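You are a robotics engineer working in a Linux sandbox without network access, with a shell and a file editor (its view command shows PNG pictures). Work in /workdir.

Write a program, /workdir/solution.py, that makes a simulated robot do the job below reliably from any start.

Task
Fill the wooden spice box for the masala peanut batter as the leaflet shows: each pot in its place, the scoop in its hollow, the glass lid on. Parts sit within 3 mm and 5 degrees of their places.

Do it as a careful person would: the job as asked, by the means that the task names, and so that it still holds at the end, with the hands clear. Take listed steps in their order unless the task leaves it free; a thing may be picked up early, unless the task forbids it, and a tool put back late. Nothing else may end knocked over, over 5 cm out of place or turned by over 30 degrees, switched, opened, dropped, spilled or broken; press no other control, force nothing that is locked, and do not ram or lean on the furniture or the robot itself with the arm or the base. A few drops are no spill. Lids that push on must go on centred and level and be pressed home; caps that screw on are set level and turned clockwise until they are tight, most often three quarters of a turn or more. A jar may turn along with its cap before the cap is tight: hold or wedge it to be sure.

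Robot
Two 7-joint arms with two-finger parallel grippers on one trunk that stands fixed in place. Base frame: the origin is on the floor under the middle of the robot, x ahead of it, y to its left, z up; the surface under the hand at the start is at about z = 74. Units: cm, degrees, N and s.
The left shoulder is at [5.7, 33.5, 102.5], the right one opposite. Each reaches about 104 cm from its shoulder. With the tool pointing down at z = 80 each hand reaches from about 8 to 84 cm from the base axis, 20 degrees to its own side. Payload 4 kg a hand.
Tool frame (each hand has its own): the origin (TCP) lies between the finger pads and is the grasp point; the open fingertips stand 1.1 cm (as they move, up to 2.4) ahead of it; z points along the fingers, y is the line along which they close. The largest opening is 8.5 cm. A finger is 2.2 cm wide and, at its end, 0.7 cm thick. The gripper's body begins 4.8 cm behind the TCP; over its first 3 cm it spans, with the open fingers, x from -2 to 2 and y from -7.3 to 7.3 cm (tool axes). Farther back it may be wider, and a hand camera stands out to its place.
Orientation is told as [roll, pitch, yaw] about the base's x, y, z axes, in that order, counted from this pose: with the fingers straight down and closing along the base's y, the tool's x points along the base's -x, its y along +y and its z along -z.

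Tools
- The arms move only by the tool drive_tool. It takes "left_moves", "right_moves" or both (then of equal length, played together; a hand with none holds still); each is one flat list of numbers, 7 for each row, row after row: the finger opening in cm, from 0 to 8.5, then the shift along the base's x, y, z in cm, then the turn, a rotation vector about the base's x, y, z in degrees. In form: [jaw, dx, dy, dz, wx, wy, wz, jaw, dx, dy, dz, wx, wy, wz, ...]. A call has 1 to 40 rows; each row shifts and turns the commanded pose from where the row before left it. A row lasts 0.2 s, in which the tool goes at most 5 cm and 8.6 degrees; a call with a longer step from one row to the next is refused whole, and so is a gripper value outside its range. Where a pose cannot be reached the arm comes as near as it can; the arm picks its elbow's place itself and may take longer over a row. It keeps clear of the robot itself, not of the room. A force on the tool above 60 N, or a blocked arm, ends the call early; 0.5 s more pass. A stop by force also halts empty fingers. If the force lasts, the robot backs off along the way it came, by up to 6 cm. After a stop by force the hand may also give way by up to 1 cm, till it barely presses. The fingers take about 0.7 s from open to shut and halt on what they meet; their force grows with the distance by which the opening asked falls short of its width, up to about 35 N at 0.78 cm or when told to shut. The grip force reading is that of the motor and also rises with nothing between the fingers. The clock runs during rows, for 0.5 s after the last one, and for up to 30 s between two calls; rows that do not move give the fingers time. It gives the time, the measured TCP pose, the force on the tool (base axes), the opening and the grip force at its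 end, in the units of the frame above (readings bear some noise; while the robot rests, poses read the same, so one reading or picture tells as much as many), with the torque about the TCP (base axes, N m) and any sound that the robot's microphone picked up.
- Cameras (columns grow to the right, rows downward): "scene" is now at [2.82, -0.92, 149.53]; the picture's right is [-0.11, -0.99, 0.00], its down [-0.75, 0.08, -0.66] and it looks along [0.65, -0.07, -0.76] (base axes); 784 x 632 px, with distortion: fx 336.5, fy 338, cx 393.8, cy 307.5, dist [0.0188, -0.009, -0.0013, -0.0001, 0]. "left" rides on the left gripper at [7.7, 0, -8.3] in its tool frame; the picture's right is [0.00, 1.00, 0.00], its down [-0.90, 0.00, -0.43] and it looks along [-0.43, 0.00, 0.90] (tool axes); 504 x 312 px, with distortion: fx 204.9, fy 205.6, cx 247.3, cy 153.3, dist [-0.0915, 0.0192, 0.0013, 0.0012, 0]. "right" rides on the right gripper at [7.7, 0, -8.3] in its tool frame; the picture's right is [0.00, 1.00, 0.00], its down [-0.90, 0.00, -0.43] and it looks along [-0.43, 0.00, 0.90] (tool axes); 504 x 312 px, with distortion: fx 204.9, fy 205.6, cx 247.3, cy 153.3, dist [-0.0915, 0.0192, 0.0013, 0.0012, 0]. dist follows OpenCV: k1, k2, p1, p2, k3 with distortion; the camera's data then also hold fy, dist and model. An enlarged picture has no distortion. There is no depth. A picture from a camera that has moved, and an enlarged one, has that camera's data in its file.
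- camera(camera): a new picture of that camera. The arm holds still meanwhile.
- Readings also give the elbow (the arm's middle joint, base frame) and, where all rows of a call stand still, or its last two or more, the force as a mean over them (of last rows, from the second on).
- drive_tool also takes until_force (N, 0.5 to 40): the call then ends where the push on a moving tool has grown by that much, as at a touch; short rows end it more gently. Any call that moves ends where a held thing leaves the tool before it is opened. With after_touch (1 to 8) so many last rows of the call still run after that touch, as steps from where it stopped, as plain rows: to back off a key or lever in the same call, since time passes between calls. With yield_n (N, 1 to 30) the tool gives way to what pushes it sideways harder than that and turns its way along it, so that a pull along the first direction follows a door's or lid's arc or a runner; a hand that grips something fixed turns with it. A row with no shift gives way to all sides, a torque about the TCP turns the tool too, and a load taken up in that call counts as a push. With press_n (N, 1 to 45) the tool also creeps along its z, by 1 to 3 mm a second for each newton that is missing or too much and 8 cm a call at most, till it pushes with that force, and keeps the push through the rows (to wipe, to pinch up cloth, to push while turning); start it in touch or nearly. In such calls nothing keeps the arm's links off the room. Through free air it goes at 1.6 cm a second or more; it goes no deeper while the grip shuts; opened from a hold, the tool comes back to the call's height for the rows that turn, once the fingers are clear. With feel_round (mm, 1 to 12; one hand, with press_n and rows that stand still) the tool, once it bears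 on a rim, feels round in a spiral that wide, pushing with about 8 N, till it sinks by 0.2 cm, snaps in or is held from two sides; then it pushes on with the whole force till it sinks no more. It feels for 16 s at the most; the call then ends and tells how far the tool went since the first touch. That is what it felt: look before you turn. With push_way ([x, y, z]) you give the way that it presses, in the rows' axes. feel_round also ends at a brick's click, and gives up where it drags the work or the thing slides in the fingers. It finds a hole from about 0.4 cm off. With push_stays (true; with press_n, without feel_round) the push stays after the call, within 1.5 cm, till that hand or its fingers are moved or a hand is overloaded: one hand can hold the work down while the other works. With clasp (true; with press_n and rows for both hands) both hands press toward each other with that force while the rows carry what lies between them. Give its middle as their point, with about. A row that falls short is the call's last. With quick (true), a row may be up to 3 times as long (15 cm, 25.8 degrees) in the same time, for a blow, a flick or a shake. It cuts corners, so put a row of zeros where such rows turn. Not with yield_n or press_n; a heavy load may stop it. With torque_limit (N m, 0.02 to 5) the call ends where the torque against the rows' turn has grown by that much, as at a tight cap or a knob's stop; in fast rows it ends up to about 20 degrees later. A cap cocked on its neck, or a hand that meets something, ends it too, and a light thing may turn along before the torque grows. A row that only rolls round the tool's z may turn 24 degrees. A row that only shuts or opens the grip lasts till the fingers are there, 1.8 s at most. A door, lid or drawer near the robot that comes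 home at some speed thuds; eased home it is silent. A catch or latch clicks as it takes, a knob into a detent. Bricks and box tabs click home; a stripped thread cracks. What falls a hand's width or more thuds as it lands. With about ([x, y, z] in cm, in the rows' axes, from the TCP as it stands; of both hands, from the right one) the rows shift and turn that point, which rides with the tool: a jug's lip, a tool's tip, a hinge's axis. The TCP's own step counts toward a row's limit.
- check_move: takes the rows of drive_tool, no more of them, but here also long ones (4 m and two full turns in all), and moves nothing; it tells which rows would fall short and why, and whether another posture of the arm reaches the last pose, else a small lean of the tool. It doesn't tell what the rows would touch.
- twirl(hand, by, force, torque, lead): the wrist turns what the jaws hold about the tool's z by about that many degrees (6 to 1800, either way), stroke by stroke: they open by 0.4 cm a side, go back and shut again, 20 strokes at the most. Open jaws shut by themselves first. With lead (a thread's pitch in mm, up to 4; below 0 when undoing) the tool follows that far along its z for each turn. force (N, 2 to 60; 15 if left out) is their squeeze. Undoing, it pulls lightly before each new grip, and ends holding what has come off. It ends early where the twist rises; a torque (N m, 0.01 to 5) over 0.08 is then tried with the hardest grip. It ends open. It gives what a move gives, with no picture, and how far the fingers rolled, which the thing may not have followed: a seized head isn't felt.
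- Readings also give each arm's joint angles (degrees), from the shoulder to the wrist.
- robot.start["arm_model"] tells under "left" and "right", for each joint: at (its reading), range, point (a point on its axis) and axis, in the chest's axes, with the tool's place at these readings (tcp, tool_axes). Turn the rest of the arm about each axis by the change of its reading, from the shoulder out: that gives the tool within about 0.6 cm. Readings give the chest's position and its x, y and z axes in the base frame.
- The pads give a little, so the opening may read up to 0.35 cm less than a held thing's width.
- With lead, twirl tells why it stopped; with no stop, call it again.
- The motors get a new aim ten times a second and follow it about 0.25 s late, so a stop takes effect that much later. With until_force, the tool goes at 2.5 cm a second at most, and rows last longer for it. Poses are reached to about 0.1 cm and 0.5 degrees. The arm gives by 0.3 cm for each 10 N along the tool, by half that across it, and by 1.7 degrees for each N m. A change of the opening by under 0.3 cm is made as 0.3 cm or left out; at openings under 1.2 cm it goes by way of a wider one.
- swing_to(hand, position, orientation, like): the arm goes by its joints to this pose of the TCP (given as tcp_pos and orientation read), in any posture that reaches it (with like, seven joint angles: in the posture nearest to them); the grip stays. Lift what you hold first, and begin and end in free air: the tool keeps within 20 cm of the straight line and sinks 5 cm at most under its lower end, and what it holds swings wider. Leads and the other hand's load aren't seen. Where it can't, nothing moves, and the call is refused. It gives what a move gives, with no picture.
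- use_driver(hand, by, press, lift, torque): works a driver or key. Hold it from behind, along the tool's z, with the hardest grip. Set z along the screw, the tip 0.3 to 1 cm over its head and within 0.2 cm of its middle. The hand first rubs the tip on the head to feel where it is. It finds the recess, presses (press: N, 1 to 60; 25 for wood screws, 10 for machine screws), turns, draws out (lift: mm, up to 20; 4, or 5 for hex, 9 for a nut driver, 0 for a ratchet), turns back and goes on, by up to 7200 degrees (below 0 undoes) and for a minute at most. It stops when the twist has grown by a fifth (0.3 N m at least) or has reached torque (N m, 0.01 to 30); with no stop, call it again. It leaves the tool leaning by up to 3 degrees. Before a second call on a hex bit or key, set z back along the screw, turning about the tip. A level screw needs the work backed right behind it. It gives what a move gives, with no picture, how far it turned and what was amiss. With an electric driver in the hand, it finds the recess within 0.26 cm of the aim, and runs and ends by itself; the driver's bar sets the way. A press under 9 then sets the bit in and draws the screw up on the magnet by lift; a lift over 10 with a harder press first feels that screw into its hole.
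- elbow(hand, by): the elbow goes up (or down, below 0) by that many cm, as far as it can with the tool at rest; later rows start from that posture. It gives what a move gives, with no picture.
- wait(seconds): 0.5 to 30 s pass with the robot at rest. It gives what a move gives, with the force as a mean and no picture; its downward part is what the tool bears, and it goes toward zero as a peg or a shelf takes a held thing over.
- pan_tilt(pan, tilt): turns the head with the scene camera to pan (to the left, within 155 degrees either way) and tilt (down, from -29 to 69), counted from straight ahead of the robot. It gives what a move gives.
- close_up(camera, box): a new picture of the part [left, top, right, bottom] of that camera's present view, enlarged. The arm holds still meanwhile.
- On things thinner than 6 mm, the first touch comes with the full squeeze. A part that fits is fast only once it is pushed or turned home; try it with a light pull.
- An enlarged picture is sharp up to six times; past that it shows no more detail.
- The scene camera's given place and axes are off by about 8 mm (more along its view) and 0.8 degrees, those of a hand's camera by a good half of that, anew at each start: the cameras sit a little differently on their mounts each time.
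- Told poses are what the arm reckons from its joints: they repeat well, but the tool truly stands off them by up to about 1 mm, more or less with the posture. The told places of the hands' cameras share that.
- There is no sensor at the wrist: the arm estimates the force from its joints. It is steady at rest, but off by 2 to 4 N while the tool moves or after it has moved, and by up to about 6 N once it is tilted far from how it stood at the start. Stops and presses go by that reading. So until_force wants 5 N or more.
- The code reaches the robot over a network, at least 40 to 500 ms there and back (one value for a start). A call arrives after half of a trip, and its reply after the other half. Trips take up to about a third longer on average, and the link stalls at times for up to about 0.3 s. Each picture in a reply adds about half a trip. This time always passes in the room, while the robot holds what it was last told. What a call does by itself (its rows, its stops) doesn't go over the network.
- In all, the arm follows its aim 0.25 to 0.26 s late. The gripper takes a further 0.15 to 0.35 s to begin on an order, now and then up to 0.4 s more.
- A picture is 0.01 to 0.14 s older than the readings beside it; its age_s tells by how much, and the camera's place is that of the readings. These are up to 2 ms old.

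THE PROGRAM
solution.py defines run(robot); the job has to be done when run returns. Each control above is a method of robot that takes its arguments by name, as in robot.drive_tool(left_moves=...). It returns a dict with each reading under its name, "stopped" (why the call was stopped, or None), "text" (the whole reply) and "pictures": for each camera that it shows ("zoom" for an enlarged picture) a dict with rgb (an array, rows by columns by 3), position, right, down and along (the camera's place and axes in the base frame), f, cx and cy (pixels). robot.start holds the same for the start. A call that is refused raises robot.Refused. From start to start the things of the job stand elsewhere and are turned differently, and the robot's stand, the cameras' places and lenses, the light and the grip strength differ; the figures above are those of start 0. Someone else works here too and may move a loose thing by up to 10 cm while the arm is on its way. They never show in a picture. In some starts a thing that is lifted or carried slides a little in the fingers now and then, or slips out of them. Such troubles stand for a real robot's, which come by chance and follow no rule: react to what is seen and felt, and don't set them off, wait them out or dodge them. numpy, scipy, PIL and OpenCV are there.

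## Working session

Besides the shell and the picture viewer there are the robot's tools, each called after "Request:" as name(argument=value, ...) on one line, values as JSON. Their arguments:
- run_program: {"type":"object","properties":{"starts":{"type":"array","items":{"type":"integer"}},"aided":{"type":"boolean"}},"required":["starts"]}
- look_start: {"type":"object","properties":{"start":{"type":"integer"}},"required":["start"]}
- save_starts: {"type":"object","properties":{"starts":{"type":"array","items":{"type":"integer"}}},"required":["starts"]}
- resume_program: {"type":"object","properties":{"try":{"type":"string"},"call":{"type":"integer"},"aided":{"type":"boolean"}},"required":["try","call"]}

Start 0 reads:
clock: 0.0
left_tcp_pos: [46.93, 27.43, 106.94]
left_orientation: [0.0, 0.0, 0.1]
left_force: [0.0, 0.0, 0.0]
left_moment: [0.0, 0.0, 0.0]
left_gripper_width: 8.52
left_gripper_force: 0.1
left_joint angles: [-30.5, 22.7, -56.3, 84.3, 18.9, 83.0, 153.9]
left_elbow: [19.2, 41.72, 141.49]
right_tcp_pos: [52.02, -15.73, 103.61]
right_orientation: [0.0, -0.1, -0.1]
right_force: [0.0, 0.0, 0.0]
right_moment: [0.0, 0.0, 0.0]
right_gripper_width: 8.52
right_gripper_force: 0.0
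right_joint angles: [-3.8, 31.6, -42.7, 74.0, 21.0, 82.2, 142.6]
right_elbow: [27.6, -35.2, 138.49]
chest position: [-0.0, 0.02, 102.47]
chest axes: [[1.0, 0.0, 0.0], [0.0, 1.0, 0.0], [0.0, 0.0, 1.0]]
head pan, tilt: [-6.3, 49.0]
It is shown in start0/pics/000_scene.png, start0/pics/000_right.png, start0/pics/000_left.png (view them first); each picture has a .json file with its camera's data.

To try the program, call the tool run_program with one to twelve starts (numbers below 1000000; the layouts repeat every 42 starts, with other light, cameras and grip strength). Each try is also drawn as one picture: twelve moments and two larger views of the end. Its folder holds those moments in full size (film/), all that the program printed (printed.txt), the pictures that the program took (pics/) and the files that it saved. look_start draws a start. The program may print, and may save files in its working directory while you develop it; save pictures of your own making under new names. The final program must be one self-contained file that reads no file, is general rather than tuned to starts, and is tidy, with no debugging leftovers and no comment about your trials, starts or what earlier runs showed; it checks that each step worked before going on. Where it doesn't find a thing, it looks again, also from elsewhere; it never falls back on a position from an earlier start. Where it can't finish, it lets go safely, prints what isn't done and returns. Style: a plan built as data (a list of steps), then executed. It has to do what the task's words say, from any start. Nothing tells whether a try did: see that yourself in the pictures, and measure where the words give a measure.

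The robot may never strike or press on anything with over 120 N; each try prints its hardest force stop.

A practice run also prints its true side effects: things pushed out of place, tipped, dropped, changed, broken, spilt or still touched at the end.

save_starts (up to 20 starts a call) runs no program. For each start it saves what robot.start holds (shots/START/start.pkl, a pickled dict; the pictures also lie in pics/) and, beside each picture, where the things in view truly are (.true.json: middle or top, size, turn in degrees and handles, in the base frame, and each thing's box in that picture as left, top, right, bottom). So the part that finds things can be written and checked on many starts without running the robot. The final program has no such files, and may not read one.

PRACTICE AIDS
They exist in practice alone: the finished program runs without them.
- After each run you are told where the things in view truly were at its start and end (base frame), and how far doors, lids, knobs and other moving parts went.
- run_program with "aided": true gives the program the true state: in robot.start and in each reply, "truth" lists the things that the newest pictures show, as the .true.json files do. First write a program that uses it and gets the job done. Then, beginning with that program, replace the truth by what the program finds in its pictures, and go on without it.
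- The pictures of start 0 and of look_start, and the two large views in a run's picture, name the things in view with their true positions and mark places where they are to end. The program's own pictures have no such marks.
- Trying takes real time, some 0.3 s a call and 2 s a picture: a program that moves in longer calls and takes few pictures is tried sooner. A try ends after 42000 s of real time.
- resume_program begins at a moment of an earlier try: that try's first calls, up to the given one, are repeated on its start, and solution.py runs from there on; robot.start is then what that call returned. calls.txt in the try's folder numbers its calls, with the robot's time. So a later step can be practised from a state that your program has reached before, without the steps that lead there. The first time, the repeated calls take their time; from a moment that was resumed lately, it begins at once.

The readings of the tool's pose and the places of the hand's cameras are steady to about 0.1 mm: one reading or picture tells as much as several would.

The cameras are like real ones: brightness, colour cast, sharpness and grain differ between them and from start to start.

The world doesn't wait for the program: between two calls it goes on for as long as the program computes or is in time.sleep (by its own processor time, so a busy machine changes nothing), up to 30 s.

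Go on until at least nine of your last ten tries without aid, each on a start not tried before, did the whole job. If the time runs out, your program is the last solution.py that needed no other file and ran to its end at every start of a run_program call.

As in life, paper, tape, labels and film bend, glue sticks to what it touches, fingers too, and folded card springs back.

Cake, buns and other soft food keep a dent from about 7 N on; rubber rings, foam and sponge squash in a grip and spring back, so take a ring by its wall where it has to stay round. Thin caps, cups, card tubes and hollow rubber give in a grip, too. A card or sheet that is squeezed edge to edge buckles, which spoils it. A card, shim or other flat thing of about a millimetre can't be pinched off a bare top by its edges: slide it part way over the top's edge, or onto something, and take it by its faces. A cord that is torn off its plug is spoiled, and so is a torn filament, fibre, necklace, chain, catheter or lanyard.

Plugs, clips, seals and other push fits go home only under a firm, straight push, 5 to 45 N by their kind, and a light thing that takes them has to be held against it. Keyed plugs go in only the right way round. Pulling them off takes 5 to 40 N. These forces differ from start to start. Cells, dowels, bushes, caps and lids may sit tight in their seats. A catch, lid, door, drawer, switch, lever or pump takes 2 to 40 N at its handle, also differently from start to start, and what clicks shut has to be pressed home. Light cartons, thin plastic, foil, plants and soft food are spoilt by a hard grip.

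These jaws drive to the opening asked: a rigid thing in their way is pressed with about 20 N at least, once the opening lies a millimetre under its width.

```bash
cd /workdir; ls -laR . | head -50; for f in start0/pics/*.json; do echo $f; cat $f; echo; done; nproc; free -g; python3 -c "import cv2, scipy, numpy; print(cv2.__version__, scipy.__version__, numpy.__version__)"
```

```text
.:
total 16
drwxr-xr-x  4 agent agent 4096 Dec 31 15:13 .
drwxr-xr-x 22 root  root  4096 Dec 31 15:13 ..
drwxr-xr-x  2 agent agent 4096 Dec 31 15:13 pics
drwxr-xr-x  3 agent agent 4096 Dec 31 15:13 start0

./pics:
total 8
drwxr-xr-x 2 agent agent 4096 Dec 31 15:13 .
drwxr-xr-x 4 agent agent 4096 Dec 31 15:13 ..

./start0:
total 12
drwxr-xr-x 3 agent agent 4096 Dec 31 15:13 .
drwxr-xr-x 4 agent agent 4096 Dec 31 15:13 ..
drwxr-xr-x 2 agent agent 4096 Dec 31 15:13 pics

./start0/pics:
total 1028
drwxr-xr-x 2 agent agent   4096 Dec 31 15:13 .
drwxr-xr-x 3 agent agent   4096 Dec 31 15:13 ..
-rw-r--r-- 1 agent agent    268 Jan  1  1970 000_left.json
-rw-r--r-- 1 agent agent 213505 Jan  1  1970 000_left.png
-rw-r--r-- 1 agent agent    273 Jan  1  1970 000_right.json
-rw-r--r-- 1 agent agent 244336 Jan  1  1970 000_right.png
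-rw-r--r-- 1 agent agent    275 Jan  1  1970 000_scene.json
-rw-r--r-- 1 agent agent 568987 Jan  1  1970 000_scene.png
start0/pics/000_left.json
{"position": [39.18, 27.39, 115.2], "right": [-0.0008, 1.0, 0.0003], "down": [0.903, 0.0006, 0.4297], "along": [0.4297, 0.0006, -0.903], "f": 204.9, "cx": 247.3, "cy": 153.3, "fy": 205.6, "dist": [-0.0915, 0.0192, 0.0013, 0.0012, 0], "model": "radial", "age_s": 0.128}
start0/pics/000_right.json
{"position": [44.27, -15.68, 111.97], "right": [0.0023, 1.0, -0.0002], "down": [0.9025, -0.0021, 0.4307], "along": [0.4307, -0.0011, -0.9025], "f": 204.9, "cx": 247.3, "cy": 153.3, "fy": 205.6, "dist": [-0.0915, 0.0192, 0.0013, 0.0012, 0], "model": "radial", "age_s": 0.13}
start0/pics/000_scene.json
{"position": [2.82, -0.92, 149.53], "right": [-0.1089, -0.9941, 0.0], "down": [-0.7506, 0.0822, -0.6556], "along": [0.6517, -0.0714, -0.7551], "f": 336.5, "cx": 393.8, "cy": 307.5, "fy": 338.0, "dist": [0.0188, -0.009, -0.0013, -0.0001, 0], "model": "radial", "age_s": 0.134}
2
               total        used        free      shared  buff/cache   available
Mem:               3           0           3           0           0           3
Swap:              0           0           0
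4.12.0 1.16.1 2.3.5
```

View /workdir/start0/pics/000_scene.png

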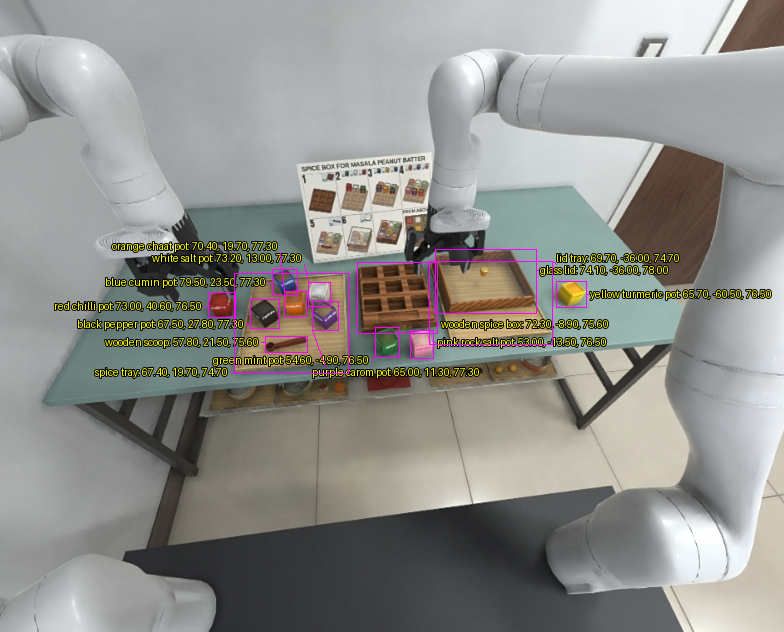

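View /workdir/start0/pics/000_right.png

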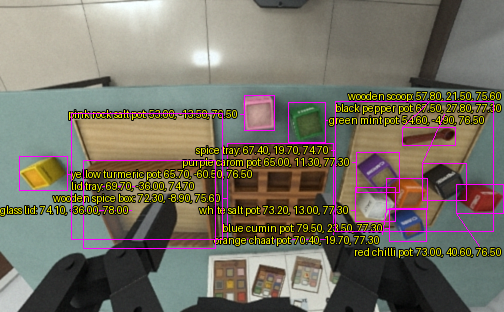

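View /workdir/start0/pics/000_left.png

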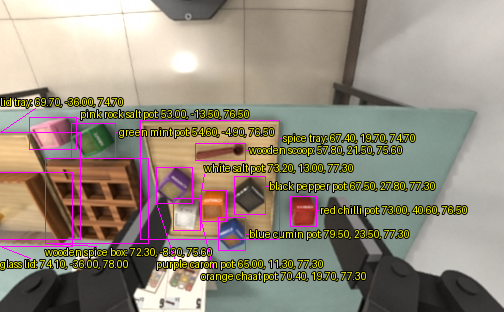

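Request:
save_starts(starts=[0,1,2,3,4,5,6,7,8,9,10,11,12,13,14,15,16,17,18,19])

```text
shots/0: start.pkl, pics/000_scene.true.json, pics/000_right.true.json, pics/000_left.true.json
shots/1: start.pkl, pics/000_scene.true.json, pics/000_right.true.json, pics/000_left.true.json
shots/2: start.pkl, pics/000_scene.true.json, pics/000_right.true.json, pics/000_left.true.json
shots/3: start.pkl, pics/000_scene.true.json, pics/000_right.true.json, pics/000_left.true.json
shots/4: start.pkl, pics/000_scene.true.json, pics/000_right.true.json, pics/000_left.true.json
shots/5: start.pkl, pics/000_scene.true.json, pics/000_right.true.json, pics/000_left.true.json
shots/6: start.pkl, pics/000_scene.true.json, pics/000_right.true.json, pics/000_left.true.json
shots/7: start.pkl, pics/000_scene.true.json, pics/000_right.true.json, pics/000_left.true.json
shots/8: start.pkl, pics/000_scene.true.json, pics/000_right.true.json, pics/000_left.true.json
shots/9: start.pkl, pics/000_scene.true.json, pics/000_right.true.json, pics/000_left.true.json
shots/10: start.pkl, pics/000_scene.true.json, pics/000_right.true.json, pics/000_left.true.json
shots/11: start.pkl, pics/000_scene.true.json, pics/000_right.true.json, pics/000_left.true.json
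shots/12: start.pkl, pics/000_scene.true.json, pics/000_right.true.json, pics/000_left.true.json
shots/13: start.pkl, pics/000_scene.true.json, pics/000_right.true.json, pics/000_left.true.json
shots/14: start.pkl, pics/000_scene.true.json, pics/000_right.true.json, pics/000_left.true.json
shots/15: start.pkl, pics/000_scene.true.json, pics/000_right.true.json, pics/000_left.true.json
shots/16: start.pkl, pics/000_scene.true.json, pics/000_right.true.json, pics/000_left.true.json
shots/17: start.pkl, pics/000_scene.true.json, pics/000_right.true.json, pics/000_left.true.json
shots/18: start.pkl, pics/000_scene.true.json, pics/000_right.true.json, pics/000_left.true.json
shots/19: start.pkl, pics/000_scene.true.json, pics/000_right.true.json, pics/000_left.true.json
```

Request:
look_start(start=1)

```text
clock: 0.0
left_tcp_pos: [48.61, 24.42, 107.56]
left_orientation: [0.0, 0.0, 0.2]
left_force: [0.0, 0.0, 0.0]
left_moment: [0.0, 0.0, 0.0]
left_gripper_width: 8.52
left_gripper_force: 0.1
left_joint angles: [-3.4, 18.5, -20.9, 80.0, 6.5, 82.7, 162.5]
left_elbow: [19.1, 34.38, 142.5]
right_tcp_pos: [49.31, -22.88, 104.88]
right_orientation: [0.0, 0.0, 0.0]
right_force: [0.0, 0.0, 0.0]
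right_moment: [0.0, 0.0, 0.0]
right_gripper_width: 8.52
right_gripper_force: 0.1
right_joint angles: [-25.8, 32.7, -66.7, 81.4, 29.9, 85.1, 140.0]
right_elbow: [25.7, -43.51, 138.19]
chest position: [-0.02, 0.0, 102.47]
chest axes: [[1.0, 0.0004, 0.0], [-0.0004, 1.0, 0.0], [0.0, 0.0, 1.0]]
head pan, tilt: [-16.5, 45.8]
pictures: runs/002_start1/pics/000_scene.png, runs/002_start1/pics/000_right.png, runs/002_start1/pics/000_left.png
```

```bash
cd /workdir; ls shots/0 shots/0/pics; cat shots/0/pics/000_scene.true.json; echo; python3 -c "
import pickle
d=pickle.load(open('shots/0/start.pkl','rb'))
for k,v in d.items():
    if k=='pictures':
        for c,p in v.items():
            print(c,{kk:(vv.shape if hasattr(vv,'shape') else vv) for kk,vv in p.items()})
    else: print(k,repr(v))
"
```

```text
shots/0:
pics
start.pkl

shots/0/pics:
000_left.json
000_left.png
000_left.true.json
000_right.json
000_right.png
000_right.true.json
000_scene.json
000_scene.png
000_scene.true.json
{"time_s": 0.0, "things": [{"name": "wooden spice box", "centre": [72.3, -8.9, 75.6], "size": [21.0, 24.6, 3.2], "yaw": -90.0, "tilt": 0, "foot_top_z": [74.0, 77.2], "box": [357, 262, 437, 333]}, {"name": "red chilli pot", "centre": [73.0, 40.6, 76.5], "size": [4.8, 4.8, 5.0], "yaw": 91.0, "tilt": 0, "foot_top_z": [74.0, 79.0], "box": [208, 292, 235, 317]}, {"name": "white salt pot", "centre": [73.2, 13.0, 77.3], "size": [4.8, 4.8, 5.0], "yaw": 78.0, "tilt": 0, "foot_top_z": [74.8, 79.8], "box": [308, 282, 330, 306]}, {"name": "green mint pot", "centre": [54.6, -4.9, 76.5], "size": [4.8, 4.8, 5.0], "yaw": 18.0, "tilt": 0, "foot_top_z": [74.0, 79.0], "box": [375, 327, 399, 357]}, {"name": "blue cumin pot", "centre": [79.5, 23.5, 77.3], "size": [4.8, 4.8, 5.0], "yaw": 31.0, "tilt": 0, "foot_top_z":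 [74.8, 79.8], "box": [272, 269, 297, 295]}, {"name": "yellow turmeric pot", "centre": [65.7, -60.5, 76.5], "size": [4.8, 4.8, 5.0], "yaw": -165.0, "tilt": 0, "foot_top_z": [74.0, 79.0], "box": [556, 281, 586, 307]}, {"name": "black pepper pot", "centre": [67.5, 27.8, 77.3], "size": [4.8, 4.8, 5.0], "yaw": -49.0, "tilt": 0, "foot_top_z": [74.8, 79.8], "box": [250, 299, 279, 328]}, {"name": "pink rock salt pot", "centre": [53.0, -13.5, 76.5], "size": [4.8, 4.8, 5.0], "yaw": 96.0, "tilt": 0, "foot_top_z": [74.0, 79.0], "box": [410, 330, 433, 358]}, {"name": "purple carom pot", "centre": [65.0, 11.3, 77.3], "size": [4.8, 4.8, 5.0], "yaw": -46.0, "tilt": 0, "foot_top_z": [74.8, 79.8], "box": [312, 301, 338, 330]}, {"name": "orange chaat pot", "centre": [70.4, 19.7, 77.3], "size": [4.8, 4.8, 5.0], "yaw": -92.0, "tilt": 0, "foot_top_z": [74.8, 79.8], "box": [284, 291, 306, 316]}, {"name": "wooden scoop", "centre": [57.8, 21.5, 75.6], "size": [10.4, 2.4, 1.6], "yaw": -80.0, "tilt": 0, "foot_top_z": [74.8, 76.4], "box": [265, 336, 307, 352]}, {"name": "glass lid", "centre": [74.1, -36.0, 78.0], "size": [21.0, 24.6, 6.5], "yaw": 0.0, "tilt": 0, "foot_top_z": [74.8, 81.3], "box": [435, 249, 536, 313]}, {"name": "spice tray", "centre": [67.4, 19.7, 74.7], "size": [28.0, 32.0, 1.4], "yaw": -90.0, "tilt": 0, "foot_top_z": [74.0, 75.4], "box": [234, 273, 348, 373]}, {"name": "lid tray", "centre": [69.7, -36.0, 74.7], "size": [28.0, 32.0, 1.4], "yaw": -90.0, "tilt": 0, "foot_top_z": [74.0, 75.4], "box": [429, 261, 552, 344]}]}
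stopped None
text 'clock: 0.0\nleft_tcp_pos: [46.93, 27.43, 106.94]\nleft_orientation: [0.0, 0.0, 0.1]\nleft_force: [0.0, 0.0, 0.0]\nleft_moment: [0.0, 0.0, 0.0]\nleft_gripper_width: 8.52\nleft_gripper_force: 0.1\nleft_joint angles: [-30.5, 22.7, -56.3, 84.3, 18.9, 83.0, 153.9]\nleft_elbow: [19.2, 41.72, 141.49]\nright_tcp_pos: [52.02, -15.73, 103.61]\nright_orientation: [0.0, -0.1, -0.1]\nright_force: [0.0, 0.0, 0.0]\nright_moment: [0.0, 0.0, 0.0]\nright_gripper_width: 8.52\nright_gripper_force: 0.0\nright_joint angles: [-3.8, 31.6, -42.7, 74.0, 21.0, 82.2, 142.6]\nright_elbow: [27.6, -35.2, 138.49]\nchest position: [-0.0, 0.02, 102.47]\nchest axes: [[1.0, 0.0, 0.0], [0.0, 1.0, 0.0], [0.0, 0.0, 1.0]]\nhead pan, tilt: [-6.3, 49.0]'
clock 0.0
left_tcp_pos [46.93, 27.43, 106.94]
left_orientation [0.0, 0.0, 0.1]
left_force [0.0, 0.0, 0.0]
left_moment [0.0, 0.0, 0.0]
left_gripper_width 8.52
left_gripper_force 0.1
left_joint angles [-30.5, 22.7, -56.3, 84.3, 18.9, 83.0, 153.9]
left_elbow [19.2, 41.72, 141.49]
right_tcp_pos [52.02, -15.73, 103.61]
right_orientation [0.0, -0.1, -0.1]
right_force [0.0, 0.0, 0.0]
right_moment [0.0, 0.0, 0.0]
right_gripper_width 8.52
right_gripper_force 0.0
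right_joint angles [-3.8, 31.6, -42.7, 74.0, 21.0, 82.2, 142.6]
right_elbow [27.6, -35.2, 138.49]
chest position [-0.0, 0.02, 102.47]
chest axes [[1.0, 0.0, 0.0], [0.0, 1.0, 0.0], [0.0, 0.0, 1.0]]
head pan, tilt [-6.3, 49.0]
scene {'position': (3,), 'right': (3,), 'down': (3,), 'along': (3,), 'f': 336.5, 'cx': 393.8, 'cy': 307.5, 'fy': 338.0, 'dist': (5,), 'model': 'radial', 'age_s': 0.134, 'rgb': (632, 784, 3)}
right {'position': (3,), 'right': (3,), 'down': (3,), 'along': (3,), 'f': 204.9, 'cx': 247.3, 'cy': 153.3, 'fy': 205.6, 'dist': (5,), 'model': 'radial', 'age_s': 0.13, 'rgb': (312, 504, 3)}
left {'position': (3,), 'right': (3,), 'down': (3,), 'along': (3,), 'f': 204.9, 'cx': 247.3, 'cy': 153.3, 'fy': 205.6, 'dist': (5,), 'model': 'radial', 'age_s': 0.128, 'rgb': (312, 504, 3)}
arm_model {'left': {'at': [-30.49, 22.7, -56.31, 84.33, 18.92, 83.01, 153.85], 'range': [[-175.0, 175.0], [-126.0, 126.0], [-175.0, 175.0], [2.0, 145.0], [-175.0, 175.0], [-117.0, 117.0], [-175.0, 175.0]], 'point': [[6.0, 33.0, -12.84], [5.73, 33.46, 0.0], [12.4, 38.13, 19.41], [19.15, 41.7, 39.02], [37.5, 32.06, 36.69], [46.94, 27.43, 35.4], [46.93, 27.43, 18.65]], 'axis': [[0.0, 0.0, -1.0], [-0.5075, 0.8617, 0.0], [0.3325, 0.1958, 0.9226], [0.38, 0.8675, -0.3211], [0.8918, -0.4357, -0.1218], [0.4391, 0.8984, 0.0008], [0.0003, 0.0008, -1.0]], 'slides': [False, False, False, False, False, False, False], 'tcp': [46.94, 27.44, 4.45], 'tool_axes': [[-1.0, -0.0017, -0.0003], [-0.0017, 1.0, 0.0008], [0.0003, 0.0008, -1.0]]}, 'right': {'at': [-3.83, 31.59, -42.72, 73.95, 21.03, 82.2, 142.59], 'range': [[-175.0, 175.0], [-126.0, 126.0], [-175.0, 175.0], [2.0, 145.0], [-175.0, 175.0], [-117.0, 117.0], [-175.0, 175.0]], 'point': [[6.0, -33.0, -12.84], [5.96, -33.54, 0.0], [16.92, -34.91, 17.92], [27.58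, -35.15, 36.07], [43.67, -22.14, 33.49], [52.0, -15.76, 32.07], [52.01, -15.74, 15.33]], 'axis': [[0.0, 0.0, 1.0], [0.0667, 0.9978, 0.0], [-0.5227, 0.035, -0.8518], [-0.5276, 0.7716, 0.3554], [-0.7881, -0.6007, 0.1343], [-0.6062, 0.7953, -0.0002], [-0.0012, -0.0006, 1.0]], 'slides': [False, False, False, False, False, False, False], 'tcp': [52.03, -15.73, 1.12], 'tool_axes': [[-1.0, 0.0015, -0.0012], [0.0015, 1.0, 0.0006], [0.0012, 0.0006, -1.0]]}}
```

View /workdir/runs/002_start1/pics/000_scene.png

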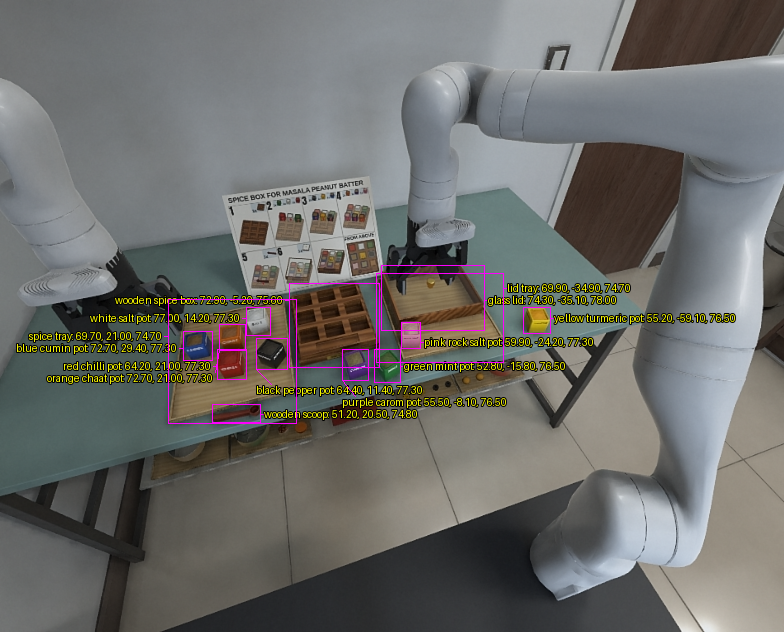

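Request:
save_starts(starts=[20,21,22,23,24,25,26,27,28,29])

```text
shots/20: start.pkl, pics/000_scene.true.json, pics/000_right.true.json, pics/000_left.true.json
shots/21: start.pkl, pics/000_scene.true.json, pics/000_right.true.json, pics/000_left.true.json
shots/22: start.pkl, pics/000_scene.true.json, pics/000_right.true.json, pics/000_left.true.json
shots/23: start.pkl, pics/000_scene.true.json, pics/000_right.true.json, pics/000_left.true.json
shots/24: start.pkl, pics/000_scene.true.json, pics/000_right.true.json, pics/000_left.true.json
shots/25: start.pkl, pics/000_scene.true.json, pics/000_right.true.json, pics/000_left.true.json
shots/26: start.pkl, pics/000_scene.true.json, pics/000_right.true.json, pics/000_left.true.json
shots/27: start.pkl, pics/000_scene.true.json, pics/000_right.true.json, pics/000_left.true.json
shots/28: start.pkl, pics/000_scene.true.json, pics/000_right.true.json, pics/000_left.true.json
shots/29: start.pkl, pics/000_scene.true.json, pics/000_right.true.json, pics/000_left.true.json
```

```bash
cd /workdir; python3 -c "
import json,pickle
for s in range(30):
    T={}
    for c in ['scene','left','right']:
        for t in json.load(open(f'shots/{s}/pics/000_{c}.true.json'))['things']:
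            T[t['name']]=t
    d=pickle.load(open(f'shots/{s}/start.pkl','rb'))
    print('---',s,len(T), d['head pan, tilt'], d['left_tcp_pos'], d['right_tcp_pos'], d['chest position'], d['pictures']['scene']['position'], d['pictures']['scene']['f'], d['pictures']['left']['f'])
    print('  '+'; '.join(f\"{n.split()[0] if 'pot' in n else n} {t['centre']} {t['yaw']:.0f}\" + (' TILT%s'%t['tilt'] if t['tilt'] else '') + (' '+str(t['size']) if s<3 else '') for n,t in T.items()))
"
python3 -c "
from PIL import Image
import numpy as np
ims=[np.array(Image.open(f'/workdir/shots/{s}/pics/000_scene.png').convert('RGB'))[100:480,60:700] for s in range(2,14)]
Image.fromarray(np.vstack([np.hstack(ims[i*3:i*3+3]) for i in range(4)])).save('/workdir/pics/m1.png')
"
```

```text
--- 0 14 [-6.3, 49.0] [46.93, 27.43, 106.94] [52.02, -15.73, 103.61] [-0.0, 0.02, 102.47] [  2.82  -0.92 149.53] 336.5 204.9
  wooden spice box [72.3, -8.9, 75.6] -90 [21.0, 24.6, 3.2]; red [73.0, 40.6, 76.5] 91 [4.8, 4.8, 5.0]; white [73.2, 13.0, 77.3] 78 [4.8, 4.8, 5.0]; green [54.6, -4.9, 76.5] 18 [4.8, 4.8, 5.0]; blue [79.5, 23.5, 77.3] 31 [4.8, 4.8, 5.0]; yellow [65.7, -60.5, 76.5] -165 [4.8, 4.8, 5.0]; black [67.5, 27.8, 77.3] -49 [4.8, 4.8, 5.0]; pink [53.0, -13.5, 76.5] 96 [4.8, 4.8, 5.0]; purple [65.0, 11.3, 77.3] -46 [4.8, 4.8, 5.0]; orange [70.4, 19.7, 77.3] -92 [4.8, 4.8, 5.0]; wooden scoop [57.8, 21.5, 75.6] -80 [10.4, 2.4, 1.6]; glass lid [74.1, -36.0, 78.0] 0 [21.0, 24.6, 6.5]; spice tray [67.4, 19.7, 74.7] -90 [28.0, 32.0, 1.4]; lid tray [69.7, -36.0, 74.7] -90 [28.0, 32.0, 1.4]
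--- 1 14 [-16.5, 45.8] [48.61, 24.42, 107.56] [49.31, -22.88, 104.88] [-0.02, 0.0, 102.47] [  2.84  -2.5  150.02] 360.0 204.9
  wooden spice box [72.9, -5.2, 75.6] -90 [21.0, 24.6, 3.2]; red [64.2, 21.0, 77.3] -94 [4.8, 4.8, 5.0]; white [77.0, 14.2, 77.3] 179 [4.8, 4.8, 5.0]; green [52.8, -15.8, 76.5] 19 [4.8, 4.8, 5.0]; blue [72.7, 29.4, 77.3] -91 [4.8, 4.8, 5.0]; yellow [55.2, -59.1, 76.5] 165 [4.8, 4.8, 5.0]; black [64.4, 11.4, 77.3] -129 [4.8, 4.8, 5.0]; pink [59.9, -24.2, 77.3] -15 [4.8, 4.8, 5.0]; purple [55.5, -8.1, 76.5] -85 [4.8, 4.8, 5.0]; orange [72.7, 21.0, 77.3] -92 [4.8, 4.8, 5.0]; wooden scoop [51.2, 20.5, 74.8] 85 [10.4, 2.4, 1.6]; glass lid [74.3, -35.1, 78.0] -2 [21.0, 24.6, 6.5]; lid tray [69.9, -34.9, 74.7] -92 [28.0, 32.0, 1.4]; spice tray [69.7, 21.0, 74.7] -90 [28.0, 32.0, 1.4]
--- 2 14 [-10.2, 49.4] [51.9, 16.23, 103.36] [49.0, -23.43, 100.12] [0.0, 0.0, 102.49] [  2.7   -1.49 149.48] 396.7 204.9
  wooden spice box [72.1, -18.4, 75.6] -89 [21.0, 24.6, 3.2]; red [63.9, 7.3, 77.3] -174 [4.8, 4.8, 5.0]; white [54.9, -19.3, 76.5] -84 [4.8, 4.8, 5.0]; green [57.7, -43.6, 77.3] 42 [4.8, 4.8, 5.0]; blue [60.1, 20.9, 77.3] -177 [4.8, 4.8, 5.0]; yellow [57.4, -54.5, 77.3] -95 [4.8, 4.8, 5.0]; black [71.7, 37.3, 76.5] 42 [4.8, 4.8, 5.0]; pink [54.9, -27.3, 76.5] 97 [4.8, 4.8, 5.0]; purple [78.2, 21.2, 77.3] -60 [4.8, 4.8, 5.0]; orange [72.7, 11.0, 77.3] -92 [4.8, 4.8, 5.0]; wooden scoop [58.1, 2.9, 75.6] -90 [10.4, 2.4, 1.6]; glass lid [74.0, -46.5, 78.0] -2 [21.0, 24.6, 6.5]; spice tray [69.7, 11.0, 74.7] -90 [28.0, 32.0, 1.4]; lid tray [69.6, -46.4, 74.7] -92 [28.0, 32.0, 1.4]
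--- 3 14 [-4.1, 38.7] [43.7, 14.38, 108.15] [49.73, -22.02, 98.56] [-0.0, 0.01, 102.46] [  3.78  -0.67 151.16] 332.4 204.9
  wooden spice box [71.0, -14.3, 75.6] -91; red [53.6, -10.0, 76.5] 61; white [77.8, 6.5, 77.3] 176; green [58.5, -38.3, 77.3] 27; blue [80.0, 24.4, 77.3] -147; yellow [57.7, -49.4, 77.3] -93; black [74.3, 43.5, 76.5] -63; pink [52.3, -20.7, 76.5] -137; purple [65.6, 5.4, 77.3] 97; orange [72.7, 15.4, 77.3] -91; wooden scoop [58.9, 8.2, 75.6] -92; glass lid [74.1, -41.0, 78.0] 0; lid tray [69.7, -41.0, 74.7] -90; spice tray [69.7, 15.3, 74.7] -89
--- 4 14 [-7.0, 40.9] [43.77, 14.15, 105.03] [50.41, -20.27, 102.04] [-0.01, 0.01, 102.49] [  3.56  -1.12 150.79] 415.3 204.9
  wooden spice box [73.2, -6.3, 75.6] -89; red [80.7, 11.7, 77.3] 120; white [64.6, 28.9, 77.3] 122; green [57.7, -27.6, 77.3] -89; blue [63.7, 14.3, 77.3] -136; yellow [66.4, -59.4, 76.5] -83; black [55.9, 0.0, 76.5] -3; pink [59.2, -35.0, 77.3] -15; purple [56.3, -13.1, 76.5] 174; orange [72.7, 21.0, 77.3] -92; wooden scoop [72.3, 39.9, 74.8] 47; glass lid [74.1, -36.0, 78.0] 0; lid tray [69.7, -36.0, 74.7] -90; spice tray [69.7, 21.0, 74.7] -90
--- 5 14 [-10.5, 46.4] [52.32, 14.69, 101.24] [49.04, -23.47, 106.5] [0.0, 0.0, 102.48] [  2.99  -1.59 149.93] 321.7 204.9
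  wooden spice box [73.2, -17.1, 75.6] -88; red [64.2, 11.0, 77.3] -94; white [54.9, -12.8, 76.5] 50; green [57.7, -36.2, 77.3] -90; blue [69.5, 19.0, 77.3] 122; yellow [68.7, -69.1, 76.5] -173; black [79.5, 35.0, 76.5] -91; pink [57.7, -53.6, 77.3] 42; purple [79.9, 2.8, 77.3] 100; orange [72.7, 11.0, 77.3] -92; wooden scoop [56.8, 5.9, 75.6] -112; glass lid [74.0, -44.8, 78.0] -1; spice tray [69.7, 11.0, 74.7] -90; lid tray [69.6, -44.7, 74.7] -91
--- 6 13 [-3.7, 49.3] [51.37, 17.54, 99.53] [43.71, -14.36, 104.5] [0.01, 0.01, 102.48] [  2.89  -0.54 149.41] 407.8 204.9
  wooden spice box [72.3, -5.9, 75.6] -93; red [64.1, 24.5, 77.3] -96; white [71.9, 31.0, 77.3] -14; green [58.4, -26.5, 77.3] -89; blue [78.5, 41.4, 76.5] -172; yellow [57.7, -45.5, 77.3] 80; black [57.9, 14.6, 77.3] -75; pink [58.4, -34.9, 77.3] -88; purple [54.4, 0.4, 76.5] -9; orange [72.6, 24.2, 77.3] -94; wooden scoop [79.3, 16.5, 75.6] -174; glass lid [74.8, -35.0, 78.0] 0; spice tray [69.6, 24.3, 74.7] -92
--- 7 14 [-12.0, 49.5] [51.55, 17.14, 99.49] [47.73, -25.95, 108.06] [-0.01, -0.01, 102.48] [  2.63  -1.76 149.46] 382.7 204.9
  wooden spice box [73.2, -7.7, 75.6] -94; red [57.7, 27.3, 77.3] -94; white [65.1, 13.2, 77.3] -44; green [59.2, -34.4, 77.3] -102; blue [80.0, 23.2, 77.3] -99; yellow [61.3, -55.3, 76.5] 40; black [70.6, 27.4, 77.3] 123; pink [58.4, -43.8, 77.3] -33; purple [82.1, 11.2, 77.3] -91; orange [73.2, 19.7, 77.3] -93; wooden scoop [51.3, 13.5, 74.8] -103; glass lid [74.1, -36.0, 78.0] 0; spice tray [70.2, 19.7, 74.7] -91; lid tray [69.7, -36.0, 74.7] -90
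--- 8 14 [-4.2, 50.2] [44.23, 12.56, 104.34] [47.47, -26.5, 106.14] [0.02, -0.01, 102.47] [  2.73  -0.61 149.36] 316.1 204.9
  wooden spice box [69.7, -6.9, 75.6] -89; red [64.1, 18.9, 77.3] -143; white [79.8, 40.7, 76.5] -34; green [58.5, -27.4, 77.3] -89; blue [58.0, 29.7, 77.3] -129; yellow [67.5, -55.2, 76.5] 39; black [77.8, 10.7, 77.3] -76; pink [58.5, -35.8, 77.3] -88; purple [71.9, 30.0, 77.3] 46; orange [72.7, 21.0, 77.3] -92; wooden scoop [53.4, 0.9, 74.8] 100; glass lid [74.9, -35.8, 78.0] 0; spice tray [69.7, 21.0, 74.7] -90; lid tray [70.5, -35.8, 74.7] -90
--- 9 14 [-13.3, 46.4] [43.68, 14.31, 106.52] [49.63, -22.2, 103.16] [-0.01, 0.0, 102.48] [  2.9   -2.01 149.92] 357.0 204.9
  wooden spice box [71.7, -17.5, 75.6] -90; red [53.8, -11.8, 76.5] 103; white [62.7, 8.2, 77.3] -13; green [50.1, -30.7, 76.5] -173; blue [77.1, 19.9, 77.3] 22; yellow [58.2, -49.1, 77.3] 64; black [56.8, 21.0, 77.3] 97; pink [71.7, -68.4, 76.5] -155; purple [53.7, -21.9, 76.5] -163; orange [71.1, 10.3, 77.3] -99; wooden scoop [56.2, 10.2, 75.6] -97; glass lid [74.1, -46.0, 78.0] 0; spice tray [68.1, 10.7, 74.7] -97; lid tray [69.7, -46.0, 74.7] -90
--- 10 13 [-6.8, 50.4] [50.5, 20.04, 103.94] [43.11, -16.0, 107.81] [-0.01, 0.01, 102.48] [  2.67  -0.99 149.34] 313.1 204.9
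  wooden spice box [73.1, -9.7, 75.6] -89; red [58.7, 32.3, 77.3] 12; white [74.9, 13.6, 77.3] 36; green [57.9, -28.2, 77.3] -91; blue [69.5, 29.9, 77.3] 82; yellow [55.7, -10.9, 76.5] 95; black [64.0, 13.2, 77.3] 173; pink [58.9, -40.3, 77.3] -79; purple [79.2, 27.5, 77.3] 21; orange [70.5, 23.5, 77.3] -97; wooden scoop [53.0, 1.5, 74.8] -72; glass lid [74.0, -37.1, 78.0] -2; spice tray [67.5, 23.8, 74.7] -94
--- 11 14 [-15.6, 49.4] [51.56, 17.07, 100.18] [48.86, -23.82, 98.52] [-0.01, -0.01, 102.48] [  2.53  -2.27 149.48] 404.4 204.9
  wooden spice box [72.8, -17.5, 75.6] -89; red [79.8, 17.0, 77.3] 113; white [72.7, 2.6, 77.3] -87; green [55.0, -24.3, 76.5] 97; blue [79.7, 8.2, 77.3] -23; yellow [58.8, -43.2, 77.3] 134; black [57.8, 16.9, 77.3] -23; pink [55.6, -67.4, 76.5] -34; purple [55.0, -9.3, 76.5] 71; orange [72.7, 11.0, 77.3] -92; wooden scoop [63.0, 4.4, 75.6] -176; glass lid [74.9, -45.6, 78.0] 0; spice tray [69.7, 11.0, 74.7] -90; lid tray [70.5, -45.6, 74.7] -90
--- 12 14 [-4.1, 54.7] [49.42, 22.56, 104.23] [48.66, -24.24, 99.67] [0.01, -0.01, 102.48] [  2.23  -0.55 148.73] 332.2 204.9
  wooden spice box [70.8, -9.6, 75.6] -90; red [80.0, 13.8, 77.3] 144; white [80.2, 22.1, 77.3] -45; green [58.1, -27.5, 77.3] -89; blue [73.6, 38.5, 76.5] 37; yellow [58.0, -44.3, 77.3] -93; black [64.6, 27.8, 77.3] 15; pink [58.0, -35.9, 77.3] -88; purple [52.3, 0.9, 76.5] 152; orange [72.7, 21.0, 77.3] -92; wooden scoop [56.6, 13.8, 75.6] 107; glass lid [74.4, -36.0, 78.0] 0; lid tray [70.0, -35.9, 74.7] -90; spice tray [69.7, 21.0, 74.7] -90
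--- 13 14 [-6.5, 48.3] [44.99, 9.58, 107.03] [49.46, -22.49, 100.56] [-0.0, -0.0, 102.49] [  2.9   -0.97 149.64] 320.1 204.9
  wooden spice box [72.4, -11.7, 75.6] -91; red [76.0, 24.0, 77.3] 131; white [73.3, 7.5, 77.3] -87; green [54.1, -22.2, 76.5] -76; blue [58.9, 35.2, 76.5] 80; yellow [59.4, -50.8, 77.3] 98; black [54.5, -3.8, 76.5] -139; pink [59.5, -40.8, 77.3] -24; purple [64.8, 7.5, 77.3] -90; orange [73.3, 15.9, 77.3] -92; wooden scoop [57.9, 10.0, 75.6] 102; glass lid [74.7, -41.8, 78.0] 1; lid tray [70.3, -41.9, 74.7] -89; spice tray [70.3, 15.9, 74.7] -90
--- 14 13 [-12.0, 46.3] [33.34, 54.58, 106.22] [46.88, -27.48, 108.38] [0.0, 0.02, 102.47] [  2.96  -1.83 149.94] 384.6 204.9
  wooden spice box [73.6, -17.3, 75.6] -90; red [78.9, 19.3, 77.3] 10; white [78.7, -0.2, 77.3] -119; green [57.7, -37.6, 77.3] -89; blue [77.7, 9.8, 77.3] 9; yellow [57.7, -54.4, 77.3] -93; black [72.9, 30.5, 76.5] 11; pink [57.7, -46.0, 77.3] -88; purple [58.2, 8.9, 77.3] 147; orange [71.3, 9.7, 77.3] -90; wooden scoop [55.2, -18.4, 74.8] -94; glass lid [74.1, -46.0, 78.0] 0; lid tray [69.7, -46.0, 74.7] -90
--- 15 14 [-7.1, 49.7] [44.86, 10.0, 108.68] [54.7, -30.76, 99.0] [-0.0, 0.01, 102.49] [  2.74  -1.03 149.44] 357.1 204.9
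  wooden spice box [71.7, -12.5, 75.6] -90; red [73.6, 5.0, 77.3] -79; white [81.3, 45.7, 76.5] -114; green [69.4, -63.7, 76.5] 117; blue [78.4, 23.4, 77.3] 77; yellow [57.8, -41.5, 77.3] -100; black [65.6, 25.9, 77.3] 99; pink [52.3, -21.2, 76.5] -66; purple [54.4, -7.5, 76.5] 108; orange [70.6, 15.4, 77.3] -94; wooden scoop [55.8, 13.9, 75.6] -92; glass lid [74.1, -39.0, 78.0] 0; lid tray [69.7, -39.0, 74.7] -90; spice tray [67.6, 15.5, 74.7] -92
--- 16 14 [2.6, 53.0] [50.45, 20.19, 100.84] [48.2, -25.15, 100.78] [0.0, -0.0, 102.48] [  2.43   0.36 148.95] 315.2 204.9
  wooden spice box [71.3, -7.7, 75.6] -95; red [56.0, 19.0, 77.3] 178; white [71.6, 51.0, 76.5] 13; green [58.0, -29.1, 77.3] -89; blue [75.8, 29.7, 77.3] -8; yellow [58.1, -45.9, 77.3] -93; black [75.1, 13.2, 77.3] -100; pink [58.1, -37.5, 77.3] -88; purple [52.0, -16.7, 76.5] -13; orange [71.3, 20.6, 77.3] -91; wooden scoop [58.4, 10.5, 75.6] 26; glass lid [74.5, -37.4, 78.0] 0; spice tray [68.3, 20.5, 74.7] -89; lid tray [70.1, -37.5, 74.7] -90
--- 17 14 [-2.4, 41.4] [46.83, 27.54, 108.16] [44.58, -11.25, 106.96] [-0.01, -0.0, 102.46] [  3.58  -0.38 150.72] 399.5 204.9
  wooden spice box [71.0, 3.7, 75.6] -91; red [55.8, 33.3, 77.3] -66; white [61.4, 42.2, 77.3] -85; green [60.6, -44.9, 76.5] -110; blue [71.6, 40.0, 77.3] -10; yellow [52.3, -8.7, 76.5] -35; black [76.9, 30.0, 77.3] -6; pink [57.7, -26.0, 77.3] -88; purple [69.7, 23.6, 77.3] -148; orange [70.4, 32.5, 77.3] -92; wooden scoop [53.0, 12.0, 74.8] -123; glass lid [74.1, -26.0, 78.0] 0; spice tray [67.4, 32.5, 74.7] -90; lid tray [69.7, -26.0, 74.7] -90
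--- 18 13 [-5.3, 46.2] [43.87, 13.75, 107.96] [46.43, -28.39, 108.87] [-0.01, -0.0, 102.47] [  3.12  -0.8  149.96] 310.9 204.9
  wooden spice box [72.5, -19.3, 75.6] -92; red [63.7, 18.5, 77.3] -129; white [68.6, 0.8, 77.3] -115; green [54.8, -19.7, 76.5] 133; blue [64.6, 37.7, 76.5] 71; yellow [58.2, -56.3, 77.3] -90; black [56.1, 16.1, 77.3] 16; pink [53.1, -29.1, 76.5] 37; purple [60.5, 3.6, 77.3] -54; orange [71.7, 9.3, 77.3] -90; wooden scoop [80.8, 17.3, 75.6] -57; glass lid [74.2, -47.2, 78.0] 3; spice tray [68.7, 9.2, 74.7] -88
--- 19 13 [-6.4, 50.8] [50.63, 19.61, 103.9] [42.67, -17.23, 106.42] [0.0, 0.01, 102.47] [  2.64  -0.93 149.28] 307.5 204.9
  wooden spice box [72.4, -19.8, 75.6] -87; red [76.8, 15.2, 77.3] -83; white [62.9, 11.4, 77.3] 113; green [52.8, -14.2, 76.5] 48; blue [69.8, 18.7, 77.3] -88; yellow [56.4, -53.6, 77.3] 177; black [68.4, 29.5, 76.5] 130; pink [54.6, -27.4, 76.5] -153; purple [59.1, 0.8, 77.3] -42; orange [70.2, 10.3, 77.3] -89; wooden scoop [55.4, 11.7, 75.6] 94; glass lid [73.9, -46.8, 78.0] -1; spice tray [67.2, 10.1, 74.7] -87
--- 20 13 [-4.1, 46.9] [50.4, 20.14, 103.99] [42.24, -18.23, 106.67] [0.0, -0.0, 102.48] [  3.07  -0.62 149.86] 347.6 204.9
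  wooden spice box [72.5, -13.3, 75.6] -91; red [64.5, 17.5, 77.3] -93; white [82.0, 21.5, 77.3] 144; green [55.4, -2.3, 76.5] 80; blue [78.3, 8.3, 77.3] -2; yellow [58.8, -50.3, 77.3] 155; black [69.8, 24.5, 77.3] -17; pink [54.6, -21.8, 76.5] 174; purple [70.2, 7.7, 77.3] 122; orange [73.0, 17.6, 77.3] -91; wooden scoop [58.2, 15.4, 75.6] -89; glass lid [74.1, -41.0, 78.0] 0; spice tray [70.0, 17.6, 74.7] -89
--- 21 14 [-2.3, 44.2] [43.33, 15.36, 108.86] [55.8, -28.8, 98.54] [-0.0, 0.01, 102.51] [  3.77  -0.39 149.87] 335.7 204.9
  wooden spice box [73.4, -16.4, 75.6] -87; red [53.9, -14.4, 76.5] 90; white [77.9, 30.7, 76.5] -117; green [54.9, -26.5, 76.5] -179; blue [79.6, 12.6, 77.3] -161; yellow [56.9, -53.5, 77.3] -97; black [61.8, 33.8, 76.5] 5; pink [57.6, -45.1, 77.3] -92; purple [79.9, 2.7, 77.3] -46; orange [72.7, 11.0, 77.3] -92; wooden scoop [57.9, 9.0, 75.6] -90; glass lid [73.9, -46.3, 78.0] -4; lid tray [69.5, -46.0, 74.7] -94; spice tray [69.7, 11.0, 74.7] -90
--- 22 14 [-7.4, 50.1] [50.46, 20.14, 99.49] [50.57, -19.93, 102.43] [-0.01, -0.0, 102.48] [  2.69  -1.07 149.37] 343.2 204.9
  wooden spice box [72.9, -15.9, 75.6] -93; red [62.6, 12.7, 77.3] -97; white [78.1, 3.0, 77.3] 65; green [55.1, -26.1, 76.5] -42; blue [79.8, 18.4, 77.3] 131; yellow [57.7, -54.4, 77.3] -93; black [63.1, 21.1, 77.3] -89; pink [55.3, -10.3, 76.5] 169; purple [62.1, 4.3, 77.3] -93; orange [71.1, 12.2, 77.3] -95; wooden scoop [55.7, 19.9, 75.6] -105; glass lid [74.1, -46.0, 78.0] 0; spice tray [68.1, 12.4, 74.7] -93; lid tray [69.7, -46.0, 74.7] -90
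--- 23 14 [1.2, 49.0] [47.32, 26.64, 104.23] [49.41, -22.73, 102.08] [0.0, 0.0, 102.48] [  2.88   0.19 149.54] 357.3 204.9
  wooden spice box [73.4, -6.4, 75.6] -89; red [62.8, 20.2, 77.3] -93; white [73.3, 10.9, 77.3] -36; green [58.6, -28.6, 77.3] -153; blue [68.7, 42.4, 76.5] 20; yellow [58.0, -45.3, 77.3] -91; black [56.3, 27.2, 77.3] 108; pink [59.1, -38.2, 77.3] -83; purple [55.2, -6.0, 76.5] 28; orange [71.3, 20.4, 77.3] -91; wooden scoop [60.7, 10.4, 75.6] 8; glass lid [74.1, -36.3, 78.0] 2; spice tray [68.3, 20.3, 74.7] -89; lid tray [69.7, -36.4, 74.7] -88
--- 24 14 [-2.0, 50.5] [47.27, 26.79, 102.14] [51.11, -18.47, 99.28] [0.01, 0.01, 102.48] [  2.72  -0.29 149.32] 357.0 204.9
  wooden spice box [71.7, -7.5, 75.6] -90; red [58.7, 20.4, 77.3] -29; white [72.1, 10.8, 77.3] -88; green [57.7, -27.6, 77.3] -89; blue [83.3, 46.2, 76.5] 159; yellow [57.4, -55.8, 76.5] 139; black [67.0, 52.6, 76.5] -179; pink [57.3, -35.0, 77.3] 162; purple [54.6, -8.8, 76.5] -67; orange [72.2, 19.2, 77.3] -93; wooden scoop [74.9, 26.7, 75.6] 177; glass lid [74.1, -36.0, 78.0] 0; lid tray [69.7, -36.0, 74.7] -90; spice tray [69.2, 19.3, 74.7] -91
--- 25 14 [-12.0, 49.0] [53.11, 11.59, 102.39] [49.75, -21.89, 99.56] [-0.01, 0.01, 102.47] [  2.69  -1.76 149.54] 373.5 204.9
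  wooden spice box [72.1, -18.4, 75.6] -92; red [77.4, 7.2, 77.3] -6; white [70.9, 1.2, 77.3] -90; green [54.0, -21.2, 76.5] 120; blue [73.6, 16.4, 77.3] -166; yellow [62.1, -63.6, 76.5] -67; black [64.9, 17.4, 77.3] 173; pink [57.6, -46.6, 77.3] -87; purple [56.2, 1.1, 77.3] 127; orange [71.2, 9.6, 77.3] -95; wooden scoop [70.3, 34.4, 74.8] 58; glass lid [74.0, -46.2, 78.0] 1; spice tray [68.2, 9.7, 74.7] -93; lid tray [69.6, -46.3, 74.7] -89
--- 26 14 [6.6, 45.8] [52.6, 33.47, 102.72] [52.7, -13.26, 102.88] [-0.0, -0.01, 102.49] [  3.13   1.02 150.02] 331.7 204.9
  wooden spice box [73.1, 2.1, 75.6] -89; red [79.0, 34.7, 77.3] -132; white [74.4, 20.1, 77.3] 122; green [57.5, -32.1, 77.3] -81; blue [64.0, 39.8, 77.3] -87; yellow [63.1, -43.6, 76.5] 128; black [56.3, 40.0, 77.3] -139; pink [58.1, -24.4, 77.3] -88; purple [57.6, 30.4, 77.3] 39; orange [70.3, 29.9, 77.3] -93; wooden scoop [62.8, 58.2, 74.8] 165; glass lid [74.5, -24.4, 78.0] 0; spice tray [67.3, 30.0, 74.7] -91; lid tray [70.1, -24.4, 74.7] -90
--- 27 13 [-4.0, 42.0] [48.13, 25.07, 99.7] [42.35, -17.93, 108.88] [0.0, -0.01, 102.49] [  3.51  -0.64 150.62] 375.7 204.9
  wooden spice box [71.7, -12.5, 75.6] -90; red [54.5, -8.0, 76.5] 8; white [71.9, 4.1, 77.3] 93; green [54.0, -15.7, 76.5] 143; blue [62.3, 23.6, 77.3] -91; yellow [59.3, -59.1, 76.5] -107; black [82.1, 19.0, 77.3] 118; pink [57.7, -41.0, 77.3] -88; purple [73.5, 43.0, 76.5] 169; orange [73.0, 15.1, 77.3] -91; wooden scoop [58.3, 12.8, 75.6] -89; glass lid [74.1, -41.0, 78.0] 0; spice tray [70.0, 15.1, 74.7] -89
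--- 28 14 [1.0, 39.4] [47.35, 26.73, 101.2] [51.45, -17.53, 101.32] [-0.02, 0.02, 102.49] [  3.75   0.16 151.04] 411.3 204.9
  wooden spice box [73.3, -9.0, 75.6] -87; red [62.2, 17.0, 77.3] -24; white [75.4, 10.8, 77.3] -83; green [57.7, -27.6, 77.3] -89; blue [76.3, 27.2, 77.3] 63; yellow [57.7, -44.4, 77.3] -93; black [78.4, 45.0, 76.5] 35; pink [57.7, -36.0, 77.3] -88; purple [60.5, 29.0, 77.3] -107; orange [70.6, 19.8, 77.3] -90; wooden scoop [55.9, 17.2, 75.6] -88; glass lid [74.1, -36.0, 78.0] 0; spice tray [67.6, 19.7, 74.7] -88; lid tray [69.7, -36.0, 74.7] -90
--- 29 14 [-9.6, 44.5] [43.11, 16.05, 105.62] [51.03, -18.67, 103.09] [-0.01, 0.02, 102.49] [  3.2   -1.49 150.21] 386.6 204.9
  wooden spice box [71.7, -12.5, 75.6] -90; red [63.4, 20.9, 77.3] 3; white [63.5, 5.2, 77.3] 5; green [57.7, -32.6, 77.3] -89; blue [79.6, 11.3, 77.3] 17; yellow [55.6, -62.9, 76.5] -20; black [76.9, 38.8, 76.5] 141; pink [57.7, -41.0, 77.3] -88; purple [54.0, -5.3, 76.5] 106; orange [72.7, 16.0, 77.3] -92; wooden scoop [57.9, 14.0, 75.6] -90; glass lid [74.1, -41.0, 78.0] 0; lid tray [69.7, -41.0, 74.7] -90; spice tray [69.7, 16.0, 74.7] -90
```

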